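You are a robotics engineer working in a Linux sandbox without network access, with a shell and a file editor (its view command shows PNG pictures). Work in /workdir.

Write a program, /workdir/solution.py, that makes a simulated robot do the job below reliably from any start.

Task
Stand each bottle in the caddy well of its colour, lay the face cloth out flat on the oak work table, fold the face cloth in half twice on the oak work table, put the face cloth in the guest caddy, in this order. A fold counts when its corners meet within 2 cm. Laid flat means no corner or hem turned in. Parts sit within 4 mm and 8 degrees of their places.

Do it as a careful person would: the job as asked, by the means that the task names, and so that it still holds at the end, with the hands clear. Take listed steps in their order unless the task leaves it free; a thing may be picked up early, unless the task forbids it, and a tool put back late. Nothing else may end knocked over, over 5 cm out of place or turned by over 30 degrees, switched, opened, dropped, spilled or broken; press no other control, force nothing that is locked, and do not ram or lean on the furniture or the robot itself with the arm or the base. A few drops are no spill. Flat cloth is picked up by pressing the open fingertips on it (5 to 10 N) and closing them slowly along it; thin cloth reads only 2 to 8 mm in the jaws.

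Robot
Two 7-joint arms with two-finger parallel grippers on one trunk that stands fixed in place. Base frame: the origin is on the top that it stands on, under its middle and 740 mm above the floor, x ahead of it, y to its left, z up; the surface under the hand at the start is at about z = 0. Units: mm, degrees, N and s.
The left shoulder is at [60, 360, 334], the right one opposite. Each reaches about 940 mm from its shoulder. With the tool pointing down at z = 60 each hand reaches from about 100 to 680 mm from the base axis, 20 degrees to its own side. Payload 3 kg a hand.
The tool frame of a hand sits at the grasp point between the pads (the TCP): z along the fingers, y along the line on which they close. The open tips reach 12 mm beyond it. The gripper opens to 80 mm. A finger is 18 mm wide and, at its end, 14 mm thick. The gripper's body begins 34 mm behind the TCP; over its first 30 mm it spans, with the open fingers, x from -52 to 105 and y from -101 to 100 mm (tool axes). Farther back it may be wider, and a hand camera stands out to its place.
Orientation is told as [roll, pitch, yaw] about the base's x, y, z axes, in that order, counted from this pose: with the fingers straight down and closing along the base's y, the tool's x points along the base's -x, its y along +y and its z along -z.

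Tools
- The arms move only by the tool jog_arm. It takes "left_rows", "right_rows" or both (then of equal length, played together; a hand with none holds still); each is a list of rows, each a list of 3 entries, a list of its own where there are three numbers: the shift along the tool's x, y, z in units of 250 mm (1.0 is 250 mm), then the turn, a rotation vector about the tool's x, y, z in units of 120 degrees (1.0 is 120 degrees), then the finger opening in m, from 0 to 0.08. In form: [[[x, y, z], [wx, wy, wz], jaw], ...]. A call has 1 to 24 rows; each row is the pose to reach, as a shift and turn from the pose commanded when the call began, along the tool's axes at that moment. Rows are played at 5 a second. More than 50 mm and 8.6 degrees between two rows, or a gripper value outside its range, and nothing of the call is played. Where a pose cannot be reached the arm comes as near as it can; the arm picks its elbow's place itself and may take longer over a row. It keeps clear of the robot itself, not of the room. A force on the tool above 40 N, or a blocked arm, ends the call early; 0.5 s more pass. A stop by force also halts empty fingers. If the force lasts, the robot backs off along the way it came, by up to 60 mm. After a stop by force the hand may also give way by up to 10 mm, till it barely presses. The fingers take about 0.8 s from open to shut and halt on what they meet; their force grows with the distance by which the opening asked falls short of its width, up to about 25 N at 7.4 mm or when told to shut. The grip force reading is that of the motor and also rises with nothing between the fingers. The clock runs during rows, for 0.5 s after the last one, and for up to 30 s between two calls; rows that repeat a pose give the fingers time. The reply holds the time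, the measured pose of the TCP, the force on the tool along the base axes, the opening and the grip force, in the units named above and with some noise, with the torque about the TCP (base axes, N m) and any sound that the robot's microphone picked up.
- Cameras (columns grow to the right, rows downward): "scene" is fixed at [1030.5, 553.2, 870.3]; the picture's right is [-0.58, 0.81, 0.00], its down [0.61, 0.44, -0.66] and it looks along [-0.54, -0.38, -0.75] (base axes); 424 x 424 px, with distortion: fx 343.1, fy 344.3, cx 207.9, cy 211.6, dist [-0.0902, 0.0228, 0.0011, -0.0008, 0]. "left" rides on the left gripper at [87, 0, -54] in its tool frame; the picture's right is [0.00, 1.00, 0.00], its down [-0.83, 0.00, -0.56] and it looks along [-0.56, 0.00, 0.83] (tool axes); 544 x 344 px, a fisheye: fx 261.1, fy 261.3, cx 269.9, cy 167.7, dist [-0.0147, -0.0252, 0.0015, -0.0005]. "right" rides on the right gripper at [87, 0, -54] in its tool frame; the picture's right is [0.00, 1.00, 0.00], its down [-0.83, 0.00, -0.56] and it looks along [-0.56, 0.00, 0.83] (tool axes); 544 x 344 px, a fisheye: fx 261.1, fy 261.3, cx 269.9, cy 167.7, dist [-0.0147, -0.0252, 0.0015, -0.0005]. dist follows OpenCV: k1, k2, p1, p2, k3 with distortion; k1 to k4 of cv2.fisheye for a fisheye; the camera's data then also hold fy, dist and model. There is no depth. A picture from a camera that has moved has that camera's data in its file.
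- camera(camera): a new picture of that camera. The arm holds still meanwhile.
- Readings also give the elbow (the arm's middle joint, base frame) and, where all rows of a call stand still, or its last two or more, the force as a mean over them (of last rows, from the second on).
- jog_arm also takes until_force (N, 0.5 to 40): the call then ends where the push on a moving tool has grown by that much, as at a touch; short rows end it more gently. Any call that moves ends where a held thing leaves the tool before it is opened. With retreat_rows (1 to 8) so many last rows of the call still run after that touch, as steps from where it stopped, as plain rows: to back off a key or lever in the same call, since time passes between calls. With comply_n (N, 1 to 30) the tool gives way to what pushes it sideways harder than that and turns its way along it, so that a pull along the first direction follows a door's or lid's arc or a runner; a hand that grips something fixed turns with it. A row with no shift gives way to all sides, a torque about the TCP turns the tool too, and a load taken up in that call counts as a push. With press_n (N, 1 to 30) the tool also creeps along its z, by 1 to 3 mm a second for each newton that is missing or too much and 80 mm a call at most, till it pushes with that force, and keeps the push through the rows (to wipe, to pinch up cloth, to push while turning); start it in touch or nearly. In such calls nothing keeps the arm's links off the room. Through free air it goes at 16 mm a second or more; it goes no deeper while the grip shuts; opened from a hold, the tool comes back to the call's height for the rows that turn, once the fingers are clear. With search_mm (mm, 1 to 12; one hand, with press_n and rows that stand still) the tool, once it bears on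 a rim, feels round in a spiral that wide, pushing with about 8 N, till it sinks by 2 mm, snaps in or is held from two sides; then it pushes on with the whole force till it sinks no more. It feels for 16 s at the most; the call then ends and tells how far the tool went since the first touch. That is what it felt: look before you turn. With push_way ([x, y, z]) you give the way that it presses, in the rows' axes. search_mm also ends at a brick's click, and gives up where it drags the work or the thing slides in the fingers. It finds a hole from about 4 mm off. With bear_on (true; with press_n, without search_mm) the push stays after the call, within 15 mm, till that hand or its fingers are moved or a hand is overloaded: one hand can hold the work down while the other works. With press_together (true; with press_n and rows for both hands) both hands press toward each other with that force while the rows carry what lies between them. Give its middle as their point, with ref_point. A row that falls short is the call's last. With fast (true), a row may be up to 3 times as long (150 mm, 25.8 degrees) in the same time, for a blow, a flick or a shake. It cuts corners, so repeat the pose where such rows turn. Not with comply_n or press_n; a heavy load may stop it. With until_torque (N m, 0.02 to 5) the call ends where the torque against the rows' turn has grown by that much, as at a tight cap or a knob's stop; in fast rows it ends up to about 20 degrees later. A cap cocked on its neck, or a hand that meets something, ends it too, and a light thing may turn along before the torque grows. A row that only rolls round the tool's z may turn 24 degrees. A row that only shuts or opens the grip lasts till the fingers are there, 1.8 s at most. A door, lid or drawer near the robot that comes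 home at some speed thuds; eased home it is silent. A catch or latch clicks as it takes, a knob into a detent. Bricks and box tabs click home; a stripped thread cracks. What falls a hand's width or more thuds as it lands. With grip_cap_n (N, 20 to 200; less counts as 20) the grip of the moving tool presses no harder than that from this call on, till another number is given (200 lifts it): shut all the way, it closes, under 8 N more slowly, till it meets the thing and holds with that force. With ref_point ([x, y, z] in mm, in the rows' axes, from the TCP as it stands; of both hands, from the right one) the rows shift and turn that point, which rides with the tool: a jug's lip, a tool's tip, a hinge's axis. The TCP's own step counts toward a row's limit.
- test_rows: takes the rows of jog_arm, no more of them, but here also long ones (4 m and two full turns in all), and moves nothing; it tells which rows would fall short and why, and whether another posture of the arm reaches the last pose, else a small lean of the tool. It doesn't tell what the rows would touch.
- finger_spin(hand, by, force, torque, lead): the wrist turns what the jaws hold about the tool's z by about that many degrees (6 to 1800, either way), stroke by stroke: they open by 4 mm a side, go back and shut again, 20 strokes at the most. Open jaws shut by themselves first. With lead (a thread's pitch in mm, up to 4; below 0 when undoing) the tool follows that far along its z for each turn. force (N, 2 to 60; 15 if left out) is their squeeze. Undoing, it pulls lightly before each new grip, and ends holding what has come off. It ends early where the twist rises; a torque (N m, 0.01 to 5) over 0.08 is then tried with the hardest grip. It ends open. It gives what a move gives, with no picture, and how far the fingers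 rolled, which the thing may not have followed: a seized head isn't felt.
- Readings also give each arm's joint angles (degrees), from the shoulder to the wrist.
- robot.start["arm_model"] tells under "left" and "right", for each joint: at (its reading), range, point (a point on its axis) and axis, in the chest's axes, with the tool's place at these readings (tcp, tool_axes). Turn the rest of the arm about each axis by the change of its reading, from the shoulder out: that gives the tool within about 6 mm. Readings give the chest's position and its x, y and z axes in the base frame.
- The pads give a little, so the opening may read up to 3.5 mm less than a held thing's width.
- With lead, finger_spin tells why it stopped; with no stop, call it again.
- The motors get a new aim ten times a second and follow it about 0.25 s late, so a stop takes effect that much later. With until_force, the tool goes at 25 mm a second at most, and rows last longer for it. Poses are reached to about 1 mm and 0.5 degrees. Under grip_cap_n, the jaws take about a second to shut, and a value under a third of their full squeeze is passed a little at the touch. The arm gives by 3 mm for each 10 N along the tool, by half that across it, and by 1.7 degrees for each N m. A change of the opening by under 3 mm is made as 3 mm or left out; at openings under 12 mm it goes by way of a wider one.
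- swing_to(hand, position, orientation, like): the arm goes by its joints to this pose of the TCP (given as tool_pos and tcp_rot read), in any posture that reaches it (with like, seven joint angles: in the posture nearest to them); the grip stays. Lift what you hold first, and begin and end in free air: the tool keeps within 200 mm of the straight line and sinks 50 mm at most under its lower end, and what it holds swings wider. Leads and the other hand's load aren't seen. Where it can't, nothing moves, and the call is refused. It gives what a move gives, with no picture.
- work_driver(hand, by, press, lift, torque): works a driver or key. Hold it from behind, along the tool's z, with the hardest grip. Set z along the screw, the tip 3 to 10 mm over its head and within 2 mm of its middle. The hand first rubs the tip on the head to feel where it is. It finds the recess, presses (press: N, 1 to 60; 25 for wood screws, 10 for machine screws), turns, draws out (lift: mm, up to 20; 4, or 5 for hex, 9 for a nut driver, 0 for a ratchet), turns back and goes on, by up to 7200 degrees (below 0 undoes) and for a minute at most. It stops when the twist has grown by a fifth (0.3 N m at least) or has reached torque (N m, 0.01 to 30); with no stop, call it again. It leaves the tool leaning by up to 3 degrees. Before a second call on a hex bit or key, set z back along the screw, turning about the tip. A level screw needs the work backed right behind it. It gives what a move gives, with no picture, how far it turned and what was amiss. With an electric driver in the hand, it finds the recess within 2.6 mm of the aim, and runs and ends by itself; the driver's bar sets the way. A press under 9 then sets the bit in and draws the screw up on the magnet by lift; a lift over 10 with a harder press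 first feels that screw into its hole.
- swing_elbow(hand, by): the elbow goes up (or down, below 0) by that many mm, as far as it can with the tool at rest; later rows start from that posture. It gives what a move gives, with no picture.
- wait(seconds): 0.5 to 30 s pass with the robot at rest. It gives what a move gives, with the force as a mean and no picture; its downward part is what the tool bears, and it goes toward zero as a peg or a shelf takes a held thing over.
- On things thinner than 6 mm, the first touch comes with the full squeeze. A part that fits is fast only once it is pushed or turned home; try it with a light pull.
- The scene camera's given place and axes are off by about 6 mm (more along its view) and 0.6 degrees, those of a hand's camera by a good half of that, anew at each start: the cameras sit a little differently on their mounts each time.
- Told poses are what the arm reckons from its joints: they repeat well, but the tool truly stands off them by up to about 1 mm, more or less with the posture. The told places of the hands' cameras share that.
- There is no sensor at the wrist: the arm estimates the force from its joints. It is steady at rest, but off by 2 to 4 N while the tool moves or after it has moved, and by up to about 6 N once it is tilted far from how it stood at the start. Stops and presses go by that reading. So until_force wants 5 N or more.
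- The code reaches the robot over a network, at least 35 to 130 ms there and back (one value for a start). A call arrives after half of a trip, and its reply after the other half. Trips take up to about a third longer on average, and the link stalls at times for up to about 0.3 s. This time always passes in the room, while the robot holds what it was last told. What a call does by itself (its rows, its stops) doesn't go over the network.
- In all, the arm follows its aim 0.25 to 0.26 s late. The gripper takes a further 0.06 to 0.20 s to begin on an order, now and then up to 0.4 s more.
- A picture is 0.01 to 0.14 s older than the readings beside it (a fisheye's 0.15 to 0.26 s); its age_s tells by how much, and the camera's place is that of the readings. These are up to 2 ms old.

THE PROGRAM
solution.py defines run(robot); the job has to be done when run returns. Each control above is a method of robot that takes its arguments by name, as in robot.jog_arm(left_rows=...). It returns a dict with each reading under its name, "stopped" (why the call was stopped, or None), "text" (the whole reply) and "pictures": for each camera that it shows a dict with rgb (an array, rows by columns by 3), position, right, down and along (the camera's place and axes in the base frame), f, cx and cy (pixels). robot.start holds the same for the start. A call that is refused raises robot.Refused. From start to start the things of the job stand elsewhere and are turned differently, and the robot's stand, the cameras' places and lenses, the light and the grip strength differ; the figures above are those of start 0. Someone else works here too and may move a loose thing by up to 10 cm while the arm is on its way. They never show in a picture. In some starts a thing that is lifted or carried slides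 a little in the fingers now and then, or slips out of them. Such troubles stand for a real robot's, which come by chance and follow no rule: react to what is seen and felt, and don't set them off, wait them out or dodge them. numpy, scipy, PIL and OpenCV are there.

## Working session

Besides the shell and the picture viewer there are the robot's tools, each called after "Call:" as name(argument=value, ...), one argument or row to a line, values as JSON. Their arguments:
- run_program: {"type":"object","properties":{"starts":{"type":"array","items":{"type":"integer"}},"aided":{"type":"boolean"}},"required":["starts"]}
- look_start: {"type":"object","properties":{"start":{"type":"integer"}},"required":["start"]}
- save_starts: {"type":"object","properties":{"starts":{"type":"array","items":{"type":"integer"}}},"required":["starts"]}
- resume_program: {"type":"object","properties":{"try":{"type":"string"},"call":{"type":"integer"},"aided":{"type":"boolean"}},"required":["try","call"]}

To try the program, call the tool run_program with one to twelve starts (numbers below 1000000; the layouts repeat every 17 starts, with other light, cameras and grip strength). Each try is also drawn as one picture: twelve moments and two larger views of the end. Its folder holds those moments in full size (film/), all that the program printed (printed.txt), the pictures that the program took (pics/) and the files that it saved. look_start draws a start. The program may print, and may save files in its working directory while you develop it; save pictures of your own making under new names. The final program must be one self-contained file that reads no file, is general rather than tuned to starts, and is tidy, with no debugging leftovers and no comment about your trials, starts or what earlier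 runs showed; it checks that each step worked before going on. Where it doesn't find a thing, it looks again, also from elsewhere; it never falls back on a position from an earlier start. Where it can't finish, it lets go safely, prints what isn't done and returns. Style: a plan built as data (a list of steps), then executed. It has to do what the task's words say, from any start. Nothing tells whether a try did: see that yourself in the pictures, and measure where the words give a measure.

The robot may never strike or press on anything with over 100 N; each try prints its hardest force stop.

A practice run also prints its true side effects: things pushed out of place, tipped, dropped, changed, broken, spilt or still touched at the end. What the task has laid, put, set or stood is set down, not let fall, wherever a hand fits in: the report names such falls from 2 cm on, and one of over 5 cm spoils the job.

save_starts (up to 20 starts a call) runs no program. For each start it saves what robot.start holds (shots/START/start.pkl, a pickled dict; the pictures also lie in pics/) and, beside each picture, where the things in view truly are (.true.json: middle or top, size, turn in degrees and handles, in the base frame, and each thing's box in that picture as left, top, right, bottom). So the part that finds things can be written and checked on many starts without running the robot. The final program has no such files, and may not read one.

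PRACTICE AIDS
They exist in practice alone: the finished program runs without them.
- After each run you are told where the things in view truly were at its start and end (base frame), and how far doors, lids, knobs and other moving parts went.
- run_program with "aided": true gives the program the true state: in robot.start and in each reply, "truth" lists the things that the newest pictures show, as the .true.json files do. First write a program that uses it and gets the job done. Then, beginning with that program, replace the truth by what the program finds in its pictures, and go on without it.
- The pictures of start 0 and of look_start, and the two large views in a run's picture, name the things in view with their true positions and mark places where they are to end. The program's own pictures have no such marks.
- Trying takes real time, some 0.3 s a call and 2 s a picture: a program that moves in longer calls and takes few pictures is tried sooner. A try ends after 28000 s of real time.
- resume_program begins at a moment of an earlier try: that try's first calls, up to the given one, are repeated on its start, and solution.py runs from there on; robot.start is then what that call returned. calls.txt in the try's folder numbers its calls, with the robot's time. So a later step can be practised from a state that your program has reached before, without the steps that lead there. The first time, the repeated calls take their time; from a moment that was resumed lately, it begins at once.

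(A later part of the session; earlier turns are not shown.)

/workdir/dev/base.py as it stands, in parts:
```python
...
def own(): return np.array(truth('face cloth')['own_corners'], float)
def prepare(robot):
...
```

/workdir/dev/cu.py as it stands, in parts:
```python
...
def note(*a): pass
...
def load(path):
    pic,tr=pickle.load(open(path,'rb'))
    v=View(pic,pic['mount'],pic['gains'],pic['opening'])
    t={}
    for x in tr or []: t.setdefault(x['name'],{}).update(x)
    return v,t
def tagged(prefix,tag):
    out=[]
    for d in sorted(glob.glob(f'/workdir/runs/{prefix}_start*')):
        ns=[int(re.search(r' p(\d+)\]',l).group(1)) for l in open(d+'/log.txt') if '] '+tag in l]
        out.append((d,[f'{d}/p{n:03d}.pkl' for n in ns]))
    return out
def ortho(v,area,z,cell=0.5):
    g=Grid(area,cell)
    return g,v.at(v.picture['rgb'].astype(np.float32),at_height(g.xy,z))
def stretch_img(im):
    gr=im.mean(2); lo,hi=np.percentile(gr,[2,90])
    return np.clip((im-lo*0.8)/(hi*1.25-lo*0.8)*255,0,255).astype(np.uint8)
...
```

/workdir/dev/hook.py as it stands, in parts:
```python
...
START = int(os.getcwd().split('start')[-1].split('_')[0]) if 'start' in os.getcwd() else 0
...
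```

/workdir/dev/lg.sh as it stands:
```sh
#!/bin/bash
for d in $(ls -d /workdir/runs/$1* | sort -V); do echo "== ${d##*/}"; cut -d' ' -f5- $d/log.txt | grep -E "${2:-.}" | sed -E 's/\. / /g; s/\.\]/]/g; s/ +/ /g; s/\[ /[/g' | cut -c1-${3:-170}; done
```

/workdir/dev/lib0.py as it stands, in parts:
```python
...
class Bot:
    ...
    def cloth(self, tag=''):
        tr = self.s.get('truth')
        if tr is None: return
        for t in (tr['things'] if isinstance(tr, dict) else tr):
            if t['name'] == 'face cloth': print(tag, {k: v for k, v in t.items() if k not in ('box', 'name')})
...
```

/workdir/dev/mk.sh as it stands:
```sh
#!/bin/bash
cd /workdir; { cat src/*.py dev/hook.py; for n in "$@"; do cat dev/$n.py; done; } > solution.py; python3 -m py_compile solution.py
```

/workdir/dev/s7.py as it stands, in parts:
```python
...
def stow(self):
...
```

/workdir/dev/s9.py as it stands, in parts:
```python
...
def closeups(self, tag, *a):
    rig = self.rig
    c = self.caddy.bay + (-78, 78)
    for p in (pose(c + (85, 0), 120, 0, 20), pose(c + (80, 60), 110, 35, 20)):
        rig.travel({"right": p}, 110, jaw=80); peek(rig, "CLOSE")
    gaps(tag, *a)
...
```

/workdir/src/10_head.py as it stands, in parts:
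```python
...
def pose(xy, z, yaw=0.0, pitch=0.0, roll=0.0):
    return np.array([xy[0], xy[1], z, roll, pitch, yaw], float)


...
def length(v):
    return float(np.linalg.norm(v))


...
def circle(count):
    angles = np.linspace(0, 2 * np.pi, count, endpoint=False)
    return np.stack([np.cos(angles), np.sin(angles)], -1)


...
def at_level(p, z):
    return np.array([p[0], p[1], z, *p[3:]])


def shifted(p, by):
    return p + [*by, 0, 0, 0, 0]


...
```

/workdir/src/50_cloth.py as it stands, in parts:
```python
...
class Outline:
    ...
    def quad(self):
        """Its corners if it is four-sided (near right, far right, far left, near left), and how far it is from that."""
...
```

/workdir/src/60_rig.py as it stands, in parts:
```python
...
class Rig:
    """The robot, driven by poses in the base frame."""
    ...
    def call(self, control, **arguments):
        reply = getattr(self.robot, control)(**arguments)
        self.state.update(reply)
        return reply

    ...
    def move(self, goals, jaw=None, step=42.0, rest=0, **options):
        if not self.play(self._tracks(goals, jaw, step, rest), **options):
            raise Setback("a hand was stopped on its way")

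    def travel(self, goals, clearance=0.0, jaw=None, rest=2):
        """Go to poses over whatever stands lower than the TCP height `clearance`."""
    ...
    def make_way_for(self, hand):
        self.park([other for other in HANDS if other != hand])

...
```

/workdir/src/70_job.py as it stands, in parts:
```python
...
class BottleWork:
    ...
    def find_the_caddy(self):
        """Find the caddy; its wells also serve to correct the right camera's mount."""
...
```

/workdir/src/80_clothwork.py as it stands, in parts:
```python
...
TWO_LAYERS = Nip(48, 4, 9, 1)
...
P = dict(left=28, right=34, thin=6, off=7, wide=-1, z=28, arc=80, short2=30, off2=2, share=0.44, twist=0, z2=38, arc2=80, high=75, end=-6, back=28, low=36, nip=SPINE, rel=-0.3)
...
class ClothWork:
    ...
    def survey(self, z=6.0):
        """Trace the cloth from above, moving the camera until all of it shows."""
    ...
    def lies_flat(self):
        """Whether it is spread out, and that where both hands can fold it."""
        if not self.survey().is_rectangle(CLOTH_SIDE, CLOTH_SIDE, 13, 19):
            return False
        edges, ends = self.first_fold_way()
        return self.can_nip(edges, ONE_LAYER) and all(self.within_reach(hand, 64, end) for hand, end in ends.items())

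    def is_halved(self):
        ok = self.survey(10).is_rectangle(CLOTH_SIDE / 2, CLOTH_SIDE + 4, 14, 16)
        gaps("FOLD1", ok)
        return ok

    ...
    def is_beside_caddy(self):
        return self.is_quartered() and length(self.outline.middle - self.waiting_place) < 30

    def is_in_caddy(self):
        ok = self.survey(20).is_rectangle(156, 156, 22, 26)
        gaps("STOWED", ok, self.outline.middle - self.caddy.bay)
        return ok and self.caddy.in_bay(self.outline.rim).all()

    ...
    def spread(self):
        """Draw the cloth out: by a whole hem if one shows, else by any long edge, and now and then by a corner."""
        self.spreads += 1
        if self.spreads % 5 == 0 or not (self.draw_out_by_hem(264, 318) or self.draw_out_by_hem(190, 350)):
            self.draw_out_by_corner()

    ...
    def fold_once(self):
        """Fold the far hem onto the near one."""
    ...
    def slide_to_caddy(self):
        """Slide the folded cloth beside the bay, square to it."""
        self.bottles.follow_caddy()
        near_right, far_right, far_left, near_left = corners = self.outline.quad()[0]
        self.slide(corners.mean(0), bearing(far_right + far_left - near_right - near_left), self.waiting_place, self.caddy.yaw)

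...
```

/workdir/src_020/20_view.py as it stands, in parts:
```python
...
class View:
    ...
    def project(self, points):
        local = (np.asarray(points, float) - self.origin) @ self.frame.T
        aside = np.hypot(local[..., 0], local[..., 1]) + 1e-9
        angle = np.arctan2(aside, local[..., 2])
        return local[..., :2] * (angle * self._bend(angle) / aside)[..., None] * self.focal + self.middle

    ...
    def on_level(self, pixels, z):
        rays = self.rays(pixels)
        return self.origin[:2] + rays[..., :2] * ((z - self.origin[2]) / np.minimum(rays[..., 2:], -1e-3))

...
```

View /tmp/a.png

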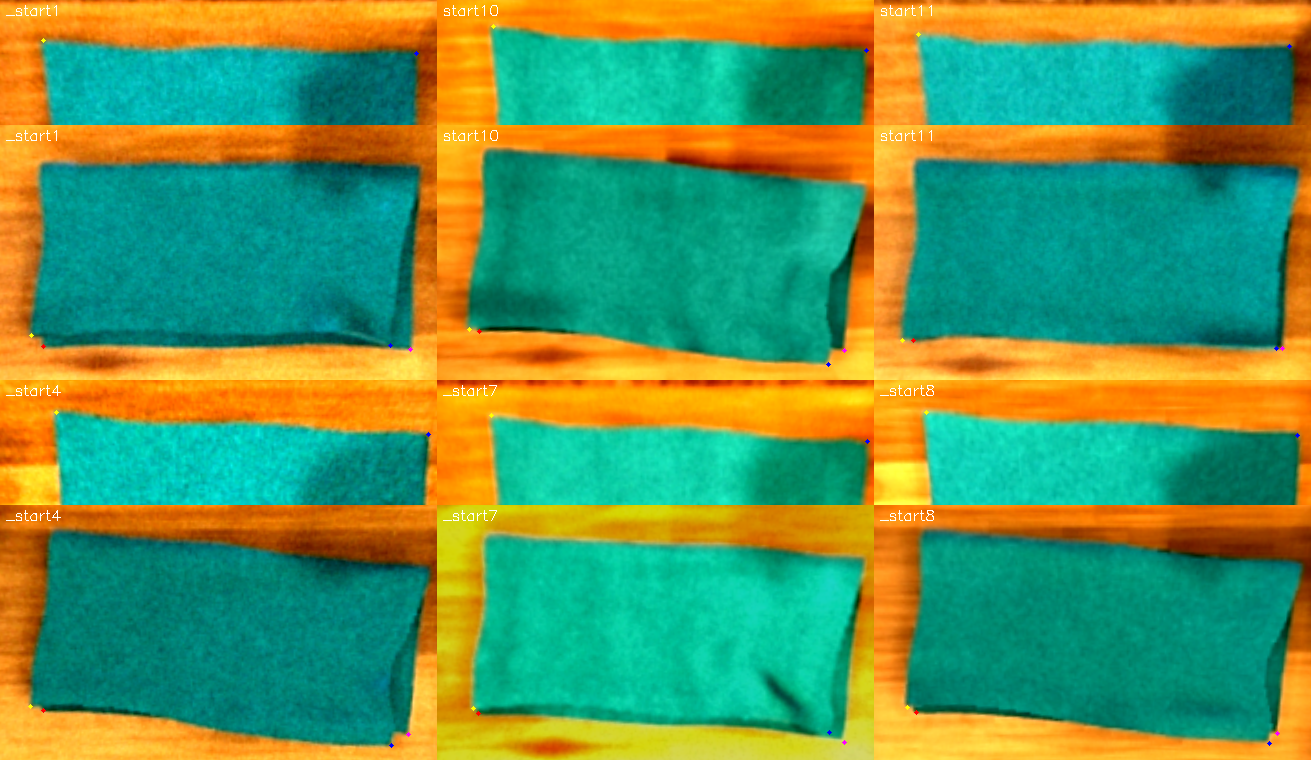

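```bash
cd /workdir; cat > dev/s10.py <<'E'
def stroke(self, hand, point, yaw, height, by):
    rig = self.rig
    start = pose(point - by / 2, height + 12, yaw)
    rig.make_way_for(hand)
    rig.travel({hand: at_level(start, 60)}, 60, jaw=20, rest=0)
    rig.move({hand: start}, step=10, rest=2)
    f = rig.state[hand + '_force']
    rig.move({hand: shifted(start, by)}, step=3, rest=2)
    rig.move({hand: at_level(shifted(start, by), 60)}, step=15)
    return f
def run(robot):
    P.update(dict(left=25, right=29, off=8))
    rig = Rig(robot); job = BottleWork(rig); cloth = ClothWork(rig, job)
    job.find_the_caddy(); cloth.survey()
    for _ in range(4):
        cloth.spread()
        if cloth.lies_flat(): break
    corners = cloth.outline.quad()[0]
    def closeup(tag, *a):
        rig.travel({"right": pose(corners[0] + (0, 100), 130, 90)}, 110, jaw=80); rig.call('camera', camera='right')
        note(tag, own()[[2, 3]].tolist(), own()[2] - own()[3], own()[1] - own()[0], *a)
    closeup('CLOSE')
    cloth.fold_once(); cloth.is_halved()
    height, inx = [(9, 45), (7, 45), (5, 45), (3.5, 45), (7, 80), (5, 80)][START % 6]
    note('VAR', height, inx)
    closeup('CLOSE')
    for by in (-8, 8, 8, -8, -8):
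        f = stroke(cloth, 'right', corners[0] + (inx, 45), 90, height, np.array([by, 0.0]))
        closeup('CLOSE', by, f[2])
E
dev/mk.sh base s10
```

```text
(no output)
```

Call:
run_program(
  starts=[0,1,2,3,4,5],
  aided=true,
)

```text
start 0: the program ran to its end; ended at 142 s after 72 calls; force stops 0; side effects: none; picture: runs/033_start0/film.png
truly, at the start (base frame, mm): after sun bottle middle [363.0, 375.0, 44.0], turned -102.0 degrees; bath foam bottle middle [443.0, 255.0, 44.0], turned -93.0 degrees; hand wash bottle middle [504.0, 411.0, 39.0], turned 60.0 degrees; bath salts bottle middle [363.0, 255.0, 37.0], turned -75.0 degrees; shampoo bottle middle [403.0, 315.0, 44.0], turned -66.0 degrees; face cloth middle [416.0, -17.0, 12.0], its own corners [[471.0, 97.0, 3.0], [387.0, 151.0, 3.0], [327.0, -131.0, 10.0], [445.0, -185.0, 3.0]], 43% lying open; oak work table top [353.0, 0.0, 0.0], turned -90.0 degrees; guest caddy top [340.0, -325.0, 5.0], turned -90.0 degrees; toiletries tray middle [403.0, 315.0, 6.0], turned -90.0 degrees; yellow t-shirt middle [641.0, -371.0, 32.0], its own corners (two of the hem, then the upper outer ends) [[562.0, -376.0, 1.0], [634.0, -367.0, 1.0], [690.0, -469.0, 1.0], [586.0, -294.0, 1.0]], the middle of its top edge [725.0, -393.0, 5.0], 20% lying open
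truly, at the end (base frame, mm): after sun bottle middle [363.0, 375.0, 44.0], turned -102.0 degrees; bath foam bottle middle [443.0, 255.0, 44.0], turned -93.0 degrees; hand wash bottle middle [504.0, 411.0, 39.0], turned 60.0 degrees; bath salts bottle middle [363.0, 255.0, 37.0], turned -75.0 degrees; shampoo bottle middle [403.0, 315.0, 44.0], turned -66.0 degrees; face cloth middle [435.0, -3.0, 7.0], its own corners [[378.0, 152.0, 3.0], [376.0, 156.0, 14.0], [349.0, -136.0, 18.0], [353.0, -146.0, 3.0]], 51% lying open; oak work table top [353.0, 0.0, 0.0], turned -90.0 degrees; guest caddy top [340.0, -325.0, 5.0], turned -90.0 degrees; guest caddy middle [378.0, -325.0, 14.0], turned -90.0 degrees; clock case tray middle [553.0, -90.0, -180.0], turned -90.0 degrees; toiletries tray middle [403.0, 315.0, 6.0], turned -90.0 degrees; yellow t-shirt middle [641.0, -371.0, 32.0], its own corners (two of the hem, then the upper outer ends) [[562.0, -376.0, 1.0], [634.0, -367.0, 1.0], [690.0, -469.0, 1.0], [586.0, -294.0, 1.0]], the middle of its top edge [725.0, -393.0, 5.0], 20% lying open

start 1: the program ran to its end; ended at 168 s after 82 calls; force stops 0; side effects: none; picture: runs/033_start1/film.png
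truly, at the start (base frame, mm): after sun bottle middle [333.0, 292.0, 44.0], turned -104.0 degrees; bath foam bottle middle [408.0, 169.0, 44.0], turned -95.0 degrees; hand wash bottle middle [413.0, 289.0, 44.0], turned -86.0 degrees; bath salts bottle middle [328.0, 172.0, 37.0], turned -77.0 degrees; shampoo bottle middle [371.0, 231.0, 44.0], turned -68.0 degrees; face cloth middle [306.0, -154.0, 14.0], its own corners [[365.0, -41.0, 3.0], [281.0, 13.0, 3.0], [215.0, -264.0, 11.0], [313.0, -313.0, 35.0]], 41% lying open; oak work table top [303.0, -100.0, 0.0], turned -90.0 degrees; guest caddy top [291.0, -425.0, 5.0], turned -90.0 degrees; toiletries tray middle [371.0, 231.0, 6.0], turned -92.0 degrees; guest caddy middle [328.0, -425.0, 14.0], turned -90.0 degrees; yellow t-shirt middle [591.0, -471.0, 32.0], its own corners (two of the hem, then the upper outer ends) [[512.0, -475.0, 1.0], [584.0, -467.0, 1.0], [640.0, -569.0, 1.0], [536.0, -394.0, 1.0]], the middle of its top edge [675.0, -493.0, 5.0], 20% lying open
truly, at the end (base frame, mm): after sun bottle middle [333.0, 292.0, 44.0], turned -104.0 degrees; bath foam bottle middle [408.0, 169.0, 44.0], turned -95.0 degrees; hand wash bottle middle [413.0, 289.0, 44.0], turned -86.0 degrees; bath salts bottle middle [328.0, 172.0, 37.0], turned -77.0 degrees; shampoo bottle middle [371.0, 231.0, 44.0], turned -68.0 degrees; face cloth middle [432.0, -107.0, 7.0], its own corners [[379.0, 48.0, 3.0], [373.0, 48.0, 11.0], [346.0, -244.0, 9.0], [351.0, -250.0, 3.0]], 53% lying open; oak work table top [303.0, -100.0, 0.0], turned -90.0 degrees; guest caddy top [291.0, -425.0, 5.0], turned -90.0 degrees; guest caddy middle [328.0, -425.0, 14.0], turned -90.0 degrees; toiletries tray middle [371.0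, 231.0, 6.0], turned -92.0 degrees; yellow t-shirt middle [591.0, -471.0, 32.0], its own corners (two of the hem, then the upper outer ends) [[512.0, -475.0, 1.0], [584.0, -467.0, 1.0], [640.0, -569.0, 1.0], [536.0, -394.0, 1.0]], the middle of its top edge [675.0, -493.0, 5.0], 20% lying open

start 2: the program ran to its end; ended at 170 s after 82 calls; force stops 0; side effects: none; picture: runs/033_start2/film.png
truly, at the start (base frame, mm): after sun bottle middle [377.0, 324.0, 44.0], turned -103.0 degrees; bath foam bottle middle [455.0, 202.0, 44.0], turned -94.0 degrees; hand wash bottle middle [481.0, 394.0, 39.0], turned -160.0 degrees; bath salts bottle middle [375.0, 204.0, 37.0], turned -76.0 degrees; shampoo bottle middle [416.0, 263.0, 44.0], turned -67.0 degrees; face cloth middle [364.0, -104.0, 14.0], its own corners [[428.0, 6.0, 3.0], [347.0, 65.0, 3.0], [267.0, -209.0, 11.0], [363.0, -264.0, 36.0]], 42% lying open; oak work table top [353.0, -50.0, 0.0], turned -90.0 degrees; guest caddy top [340.0, -375.0, 5.0], turned -90.0 degrees; toiletries tray middle [416.0, 263.0, 6.0], turned -91.0 degrees; guest caddy middle [378.0, -375.0, 14.0], turned -90.0 degrees; yellow t-shirt middle [641.0, -421.0, 32.0], its own corners (two of the hem, then the upper outer ends) [[562.0, -426.0, 1.0], [634.0, -417.0, 1.0], [690.0, -519.0, 1.0], [586.0, -344.0, 1.0]], the middle of its top edge [725.0, -443.0, 5.0], 20% lying open
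truly, at the end (base frame, mm): after sun bottle middle [377.0, 324.0, 44.0], turned -103.0 degrees; bath foam bottle middle [455.0, 202.0, 44.0], turned -94.0 degrees; hand wash bottle middle [481.0, 394.0, 39.0], turned -160.0 degrees; bath salts bottle middle [375.0, 204.0, 37.0], turned -76.0 degrees; shampoo bottle middle [416.0, 263.0, 44.0], turned -67.0 degrees; face cloth middle [440.0, -61.0, 7.0], its own corners [[377.0, 93.0, 3.0], [376.0, 96.0, 12.0], [357.0, -199.0, 18.0], [363.0, -206.0, 3.0]], 52% lying open; oak work table top [353.0, -50.0, 0.0], turned -90.0 degrees; guest caddy top [340.0, -375.0, 5.0], turned -90.0 degrees; guest caddy middle [378.0, -375.0, 14.0], turned -90.0 degrees; clock case tray middle [553.0, -140.0, -180.0], turned -90.0 degrees; toiletries tray middle [416.0, 263.0, 6.0], turned -91.0 degrees; yellow t-shirt middle [641.0, -421.0, 32.0], its own corners (two of the hem, then the upper outer ends) [[562.0, -426.0, 1.0], [634.0, -417.0, 1.0], [690.0, -519.0, 1.0], [586.0, -344.0, 1.0]], the middle of its top edge [725.0, -443.0, 5.0], 20% lying open

start 3: the program ran to its end; ended at 173 s after 82 calls; force stops 0; side effects: none; picture: runs/033_start3/film.png
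truly, at the start (base frame, mm): after sun bottle middle [311.0, 320.0, 44.0], turned -100.0 degrees; bath foam bottle middle [396.0, 203.0, 44.0], turned -91.0 degrees; hand wash bottle middle [405.0, 411.0, 39.0], turned -153.0 degrees; bath salts bottle middle [316.0, 200.0, 37.0], turned -73.0 degrees; shampoo bottle middle [354.0, 262.0, 44.0], turned -64.0 degrees; face cloth middle [315.0, -39.0, 12.0], its own corners [[377.0, 72.0, 3.0], [297.0, 131.0, 3.0], [218.0, -146.0, 10.0], [332.0, -209.0, 3.0]], 42% lying open; oak work table top [303.0, -50.0, 0.0], turned -90.0 degrees; guest caddy top [290.0, -375.0, 5.0], turned -90.0 degrees; toiletries tray middle [354.0, 262.0, 6.0], turned -88.0 degrees
truly, at the end (base frame, mm): after sun bottle middle [311.0, 320.0, 44.0], turned -100.0 degrees; bath foam bottle middle [396.0, 203.0, 44.0], turned -91.0 degrees; hand wash bottle middle [405.0, 411.0, 39.0], turned -153.0 degrees; bath salts bottle middle [316.0, 200.0, 37.0], turned -73.0 degrees; shampoo bottle middle [354.0, 262.0, 44.0], turned -64.0 degrees; face cloth middle [435.0, -55.0, 7.0], its own corners [[375.0, 99.0, 3.0], [377.0, 104.0, 13.0], [353.0, -189.0, 19.0], [354.0, -199.0, 3.0]], 52% lying open; oak work table top [303.0, -50.0, 0.0], turned -90.0 degrees; guest caddy top [290.0, -375.0, 5.0], turned -90.0 degrees; guest caddy middle [328.0, -375.0, 14.0], turned -90.0 degrees; toiletries tray middle [354.0, 262.0, 6.0], turned -88.0 degrees; yellow t-shirt middle [591.0, -421.0, 32.0], its own corners (two of the hem, then the upper outer ends) [[512.0, -426.0, 1.0], [584.0, -417.0, 1.0], [640.0, -519.0, 1.0], [536.0, -344.0, 1.0]], the middle of its top edge [675.0, -443.0, 5.0], 20% lying open

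start 4: the program ran to its end; ended at 177 s after 82 calls; force stops 0; side effects: none; picture: runs/033_start4/film.png
truly, at the start (base frame, mm): after sun bottle middle [363.0, 275.0, 44.0], turned -102.0 degrees; bath foam bottle middle [443.0, 155.0, 44.0], turned -93.0 degrees; hand wash bottle middle [462.0, 367.0, 39.0], turned -19.0 degrees; bath salts bottle middle [363.0, 155.0, 37.0], turned -75.0 degrees; shampoo bottle middle [403.0, 215.0, 44.0], turned -66.0 degrees; face cloth middle [411.0, -97.0, 12.0], its own corners [[455.0, 22.0, 3.0], [367.0, 68.0, 3.0], [332.0, -218.0, 10.0], [455.0, -262.0, 3.0]], 43% lying open; oak work table top [353.0, -100.0, 0.0], turned -90.0 degrees; guest caddy top [341.0, -425.0, 5.0], turned -90.0 degrees; toiletries tray middle [403.0, 215.0, 6.0], turned -90.0 degrees; yellow t-shirt middle [641.0, -471.0, 32.0], its own corners (two of the hem, then the upper outer ends) [[562.0, -475.0, 1.0], [634.0, -467.0, 1.0], [690.0, -569.0, 1.0], [586.0, -394.0, 1.0]], the middle of its top edge [725.0, -493.0, 5.0], 20% lying open; guest caddy middle [378.0, -425.0, 14.0], turned -90.0 degrees
truly, at the end (base frame, mm): after sun bottle middle [363.0, 275.0, 44.0], turned -102.0 degrees; bath foam bottle middle [443.0, 155.0, 44.0], turned -93.0 degrees; hand wash bottle middle [462.0, 367.0, 39.0], turned -19.0 degrees; bath salts bottle middle [363.0, 155.0, 37.0], turned -75.0 degrees; shampoo bottle middle [403.0, 215.0, 44.0], turned -66.0 degrees; face cloth middle [438.0, -107.0, 7.0], its own corners [[381.0, 46.0, 3.0], [378.0, 52.0, 10.0], [354.0, -241.0, 18.0], [358.0, -251.0, 3.0]], 52% lying open; oak work table top [353.0, -100.0, 0.0], turned -90.0 degrees; guest caddy top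 [341.0, -425.0, 5.0], turned -90.0 degrees; guest caddy middle [378.0, -425.0, 14.0], turned -90.0 degrees; clock case tray middle [553.0, -190.0, -180.0], turned -90.0 degrees; toiletries tray middle [403.0, 215.0, 6.0], turned -90.0 degrees; yellow t-shirt middle [641.0, -471.0, 32.0], its own corners (two of the hem, then the upper outer ends) [[562.0, -475.0, 1.0], [634.0, -467.0, 1.0], [690.0, -569.0, 1.0], [586.0, -394.0, 1.0]], the middle of its top edge [725.0, -493.0, 5.0], 20% lying open

start 5: the program ran to its end; ended at 178 s after 82 calls; force stops 0; side effects: none; picture: runs/033_start5/film.png
truly, at the start (base frame, mm): after sun bottle middle [370.0, 324.0, 44.0], turned -102.0 degrees; bath foam bottle middle [451.0, 205.0, 44.0], turned -93.0 degrees; hand wash bottle middle [440.0, 419.0, 39.0], turned 127.0 degrees; bath salts bottle middle [371.0, 204.0, 37.0], turned -75.0 degrees; shampoo bottle middle [411.0, 265.0, 44.0], turned -66.0 degrees; face cloth middle [344.0, -18.0, 12.0], its own corners [[411.0, 89.0, 3.0], [333.0, 152.0, 3.0], [242.0, -121.0, 10.0], [354.0, -189.0, 3.0]], 43% lying open; oak work table top [353.0, -50.0, 0.0], turned -90.0 degrees; guest caddy top [341.0, -375.0, 5.0], turned -90.0 degrees; toiletries tray middle [411.0, 265.0, 6.0], turned -90.0 degrees
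truly, at the end (base frame, mm): after sun bottle middle [370.0, 324.0, 44.0], turned -102.0 degrees; bath foam bottle middle [451.0, 205.0, 44.0], turned -93.0 degrees; hand wash bottle middle [440.0, 419.0, 39.0], turned 127.0 degrees; bath salts bottle middle [371.0, 204.0, 37.0], turned -75.0 degrees; shampoo bottle middle [411.0, 265.0, 44.0], turned -66.0 degrees; face cloth middle [433.0, -54.0, 7.0], its own corners [[382.0, 100.0, 3.0], [378.0, 103.0, 11.0], [343.0, -185.0, 9.0], [349.0, -194.0, 3.0]], 52% lying open; oak work table top [353.0, -50.0, 0.0], turned -90.0 degrees; guest caddy top [341.0, -375.0, 5.0], turned -90.0 degrees; guest caddy middle [378.0, -375.0, 14.0], turned -90.0 degrees; toiletries tray middle [411.0, 265.0, 6.0], turned -90.0 degrees; yellow t-shirt middle [641.0, -421.0, 32.0], its own corners (two of the hem, then the upper outer ends) [[562.0, -425.0, 1.0], [634.0, -417.0, 1.0], [690.0, -519.0, 1.0], [586.0, -344.0, 1.0]], the middle of its top edge [725.0, -443.0, 5.0], 20% lying open
```

```bash
cd /workdir; dev/lg.sh 033 "CLOSE|VAR" 130 | grep -v "^CLOSE \[\[6"; python3 - <<'E'
import sys; sys.path.insert(0,'/workdir/dev')
from cu import *
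tiles=[]
for d,ps in tagged('033','CLOSE'):
    v,t=load(ps[0]); m=np.array(t['face cloth']['own_corners'],float)[3]; row=[]
    for path in ps[1:6]:
        v,t=load(path); c=np.array(t['face cloth']['own_corners'],float)
        g,im=ortho(v,(m[0]-30,m[0]+80,m[1]-20,m[1]+115),6,0.5)
        im=np.ascontiguousarray(stretch_img(im))
        for p,cl in zip(c,((255,0,0),(255,255,0),(0,0,255),(255,0,255))):
            q=v.on_level(v.project(p),6); u=((q-g.corner)/g.cell)[::-1]
            cv2.circle(im,tuple(int(x) for x in u),2,cl,-1)
        row.append(im[::-1,::-1])
    tiles.append(np.hstack(row))
cv2.imwrite('/tmp/a.png',np.vstack(tiles)[:,:,::-1])
E
```

```text
== 033_start0
VAR 9 45 
CLOSE [[358.0, -137.0, 18.0], [361.0, -147.0, 3.0]] [-3 10 15] [-2 4 11] 
CLOSE [[351.0, -135.0, 18.0], [354.0, -145.0, 3.0]] [-3 10 15] [-1 3 11] -8 1.8 
CLOSE [[357.0, -135.0, 18.0], [361.0, -145.0, 3.0]] [-4 10 15] [-1 4 11] 8 2.5 
CLOSE [[365.0, -137.0, 18.0], [368.0, -147.0, 3.0]] [-3 10 15] [-1 4 11] 8 3.6 
CLOSE [[357.0, -136.0, 18.0], [360.0, -147.0, 3.0]] [-3 11 15] [-1 4 11] -8 3.3 
CLOSE [[349.0, -136.0, 18.0], [353.0, -146.0, 3.0]] [-4 10 15] [-2 4 11] -8 4.1 
== 033_start1
VAR 7 45 
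CLOSE [[355.0, -241.0, 9.0], [360.0, -249.0, 3.0]] [-5 8 6] [-5 0 9] 
CLOSE [[347.0, -241.0, 9.0], [352.0, -249.0, 3.0]] [-5 8 6] [-6 0 8] -8 3.5 
CLOSE [[355.0, -243.0, 9.0], [360.0, -251.0, 3.0]] [-5 8 6] [-6 0 8] 8 5.0 
CLOSE [[361.0, -244.0, 9.0], [367.0, -251.0, 3.0]] [-6 7 6] [-6 0 8] 8 7.1 
CLOSE [[353.0, -244.0, 9.0], [359.0, -251.0, 3.0]] [-6 7 6] [-6 0 8] -8 4.9 
CLOSE [[346.0, -244.0, 9.0], [351.0, -250.0, 3.0]] [-5 6 6] [-6 0 8] -8 5.9 
== 033_start2
VAR 5 45 
CLOSE [[368.0, -199.0, 19.0], [373.0, -207.0, 3.0]] [-5 8 16] [-1 3 9] 
CLOSE [[359.0, -199.0, 19.0], [364.0, -206.0, 3.0]] [-5 7 16] [-1 3 9] -8 7.9 
CLOSE [[368.0, -200.0, 19.0], [373.0, -207.0, 3.0]] [-5 7 16] [-1 3 9] 8 9.4 
CLOSE [[375.0, -201.0, 19.0], [380.0, -207.0, 3.0]] [-5 6 16] [-1 3 9] 8 8.2 
CLOSE [[366.0, -200.0, 19.0], [371.0, -207.0, 3.0]] [-5 7 16] [-1 3 9] -8 8.2 
CLOSE [[357.0, -199.0, 18.0], [363.0, -206.0, 3.0]] [-6 7 15] [-1 3 9] -8 7.5 
== 033_start3
VAR 3.5 45 
CLOSE [[364.0, -190.0, 19.0], [364.0, -200.0, 3.0]] [0 10 16] [1 5 10] 
CLOSE [[355.0, -189.0, 19.0], [356.0, -200.0, 3.0]] [-1 11 16] [2 5 10] -8 11.5 
CLOSE [[364.0, -190.0, 19.0], [364.0, -200.0, 3.0]] [0 10 16] [2 5 10] 8 10.9 
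CLOSE [[370.0, -191.0, 19.0], [371.0, -201.0, 3.0]] [-1 10 16] [2 5 10] 8 9.9 
CLOSE [[362.0, -190.0, 19.0], [363.0, -200.0, 3.0]] [-1 10 16] [2 5 10] -8 11.8 
CLOSE [[353.0, -189.0, 19.0], [354.0, -199.0, 3.0]] [-1 10 16] [2 5 10] -8 12.1 
== 033_start4
VAR 7 80 
CLOSE [[364.0, -243.0, 18.0], [369.0, -253.0, 3.0]] [-5 10 15] [-2 5 7] 
CLOSE [[356.0, -242.0, 18.0], [360.0, -252.0, 3.0]] [-4 10 15] [-2 6 7] -8 4.5 
CLOSE [[364.0, -243.0, 19.0], [367.0, -253.0, 3.0]] [-3 10 16] [-2 6 7] 8 4.1 
CLOSE [[371.0, -245.0, 19.0], [375.0, -254.0, 3.0]] [-4 9 16] [-2 6 7] 8 3.1 
CLOSE [[362.0, -244.0, 18.0], [366.0, -254.0, 3.0]] [-4 10 15] [-2 6 7] -8 3.0 
CLOSE [[354.0, -241.0, 18.0], [358.0, -251.0, 3.0]] [-4 10 15] [-3 6 7] -8 4.2 
== 033_start5
VAR 5 80 
CLOSE [[357.0, -188.0, 9.0], [359.0, -197.0, 3.0]] [-2 9 6] [-4 2 8] 
CLOSE [[346.0, -185.0, 9.0], [352.0, -196.0, 3.0]] [-6 11 6] [-4 3 8] -8 6.2 
CLOSE [[353.0, -187.0, 9.0], [359.0, -196.0, 3.0]] [-6 9 6] [-5 3 8] 8 5.6 
CLOSE [[360.0, -189.0, 9.0], [366.0, -198.0, 3.0]] [-6 9 6] [-4 2 8] 8 6.2 
CLOSE [[351.0, -187.0, 9.0], [358.0, -196.0, 3.0]] [-7 9 6] [-4 3 8] -8 4.5 
CLOSE [[343.0, -185.0, 9.0], [349.0, -194.0, 3.0]] [-6 9 6] [-4 3 8] -8 7.3 
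```

View /tmp/a.png

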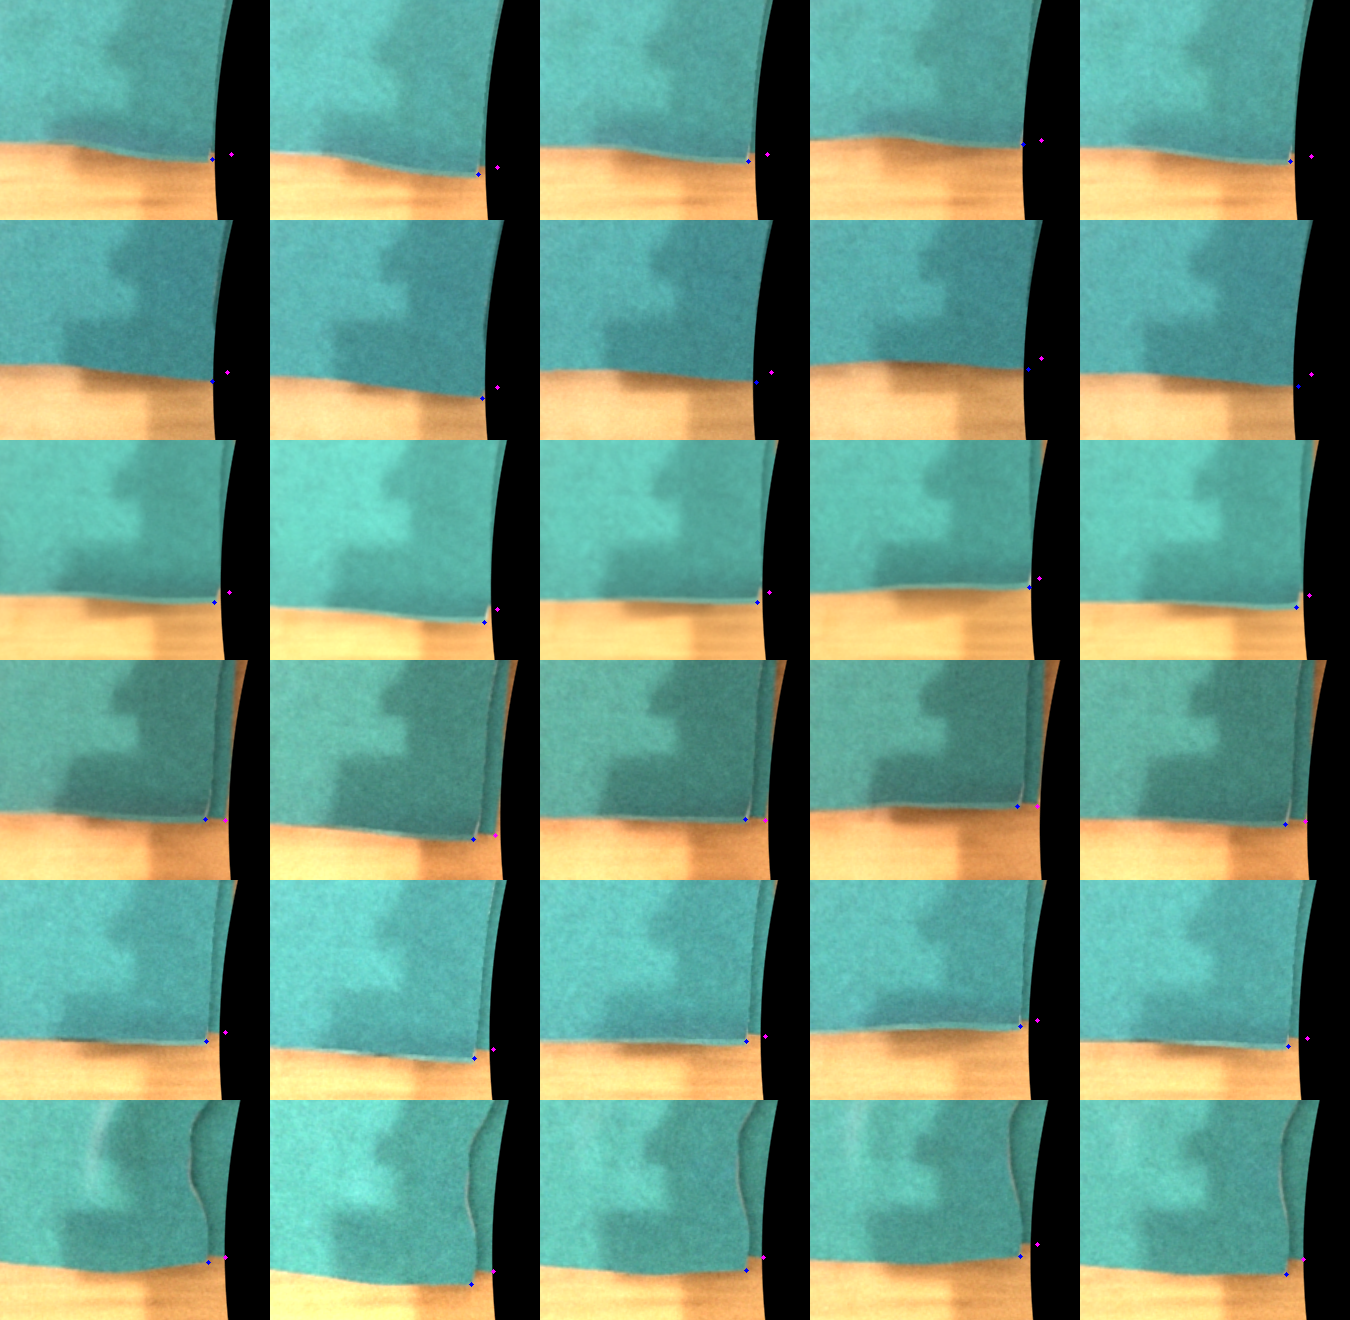

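```bash
cd /workdir; python3 - <<'E'
s=open('dev/s9.py').read()
s=s[:s.index('def run(robot)')]+'''def run(robot):
    P.update(dict(left=25, right=29, off=8, off2=3, short2=32, back=22, low=32, nip=TWO_LAYERS, high=78, end=-20, rel=0.3))
    rig, job, cloth = prepare(robot)
    cloth.slide_to_caddy(); cloth.is_beside_caddy(); cloth.stow(); cloth.is_in_caddy(); closeups(cloth, 'T_0')
    for k in range(1, 3):
        c = own()[:, :2]
        r = np.array([c[:, 0].min(), c[:, 1].max()]) - c[3]
        by = 1.2 * (r - (-4, 6)) * (np.abs(r) > (8, 12))
        if length(by) < 4: break
        f = stroke(cloth, 14, by, k); closeups(cloth, f'T_{k}', by, f[2])
'''
open('dev/s9.py','w').write(s)
E
dev/mk.sh base s9
```

```text
(no output)
```

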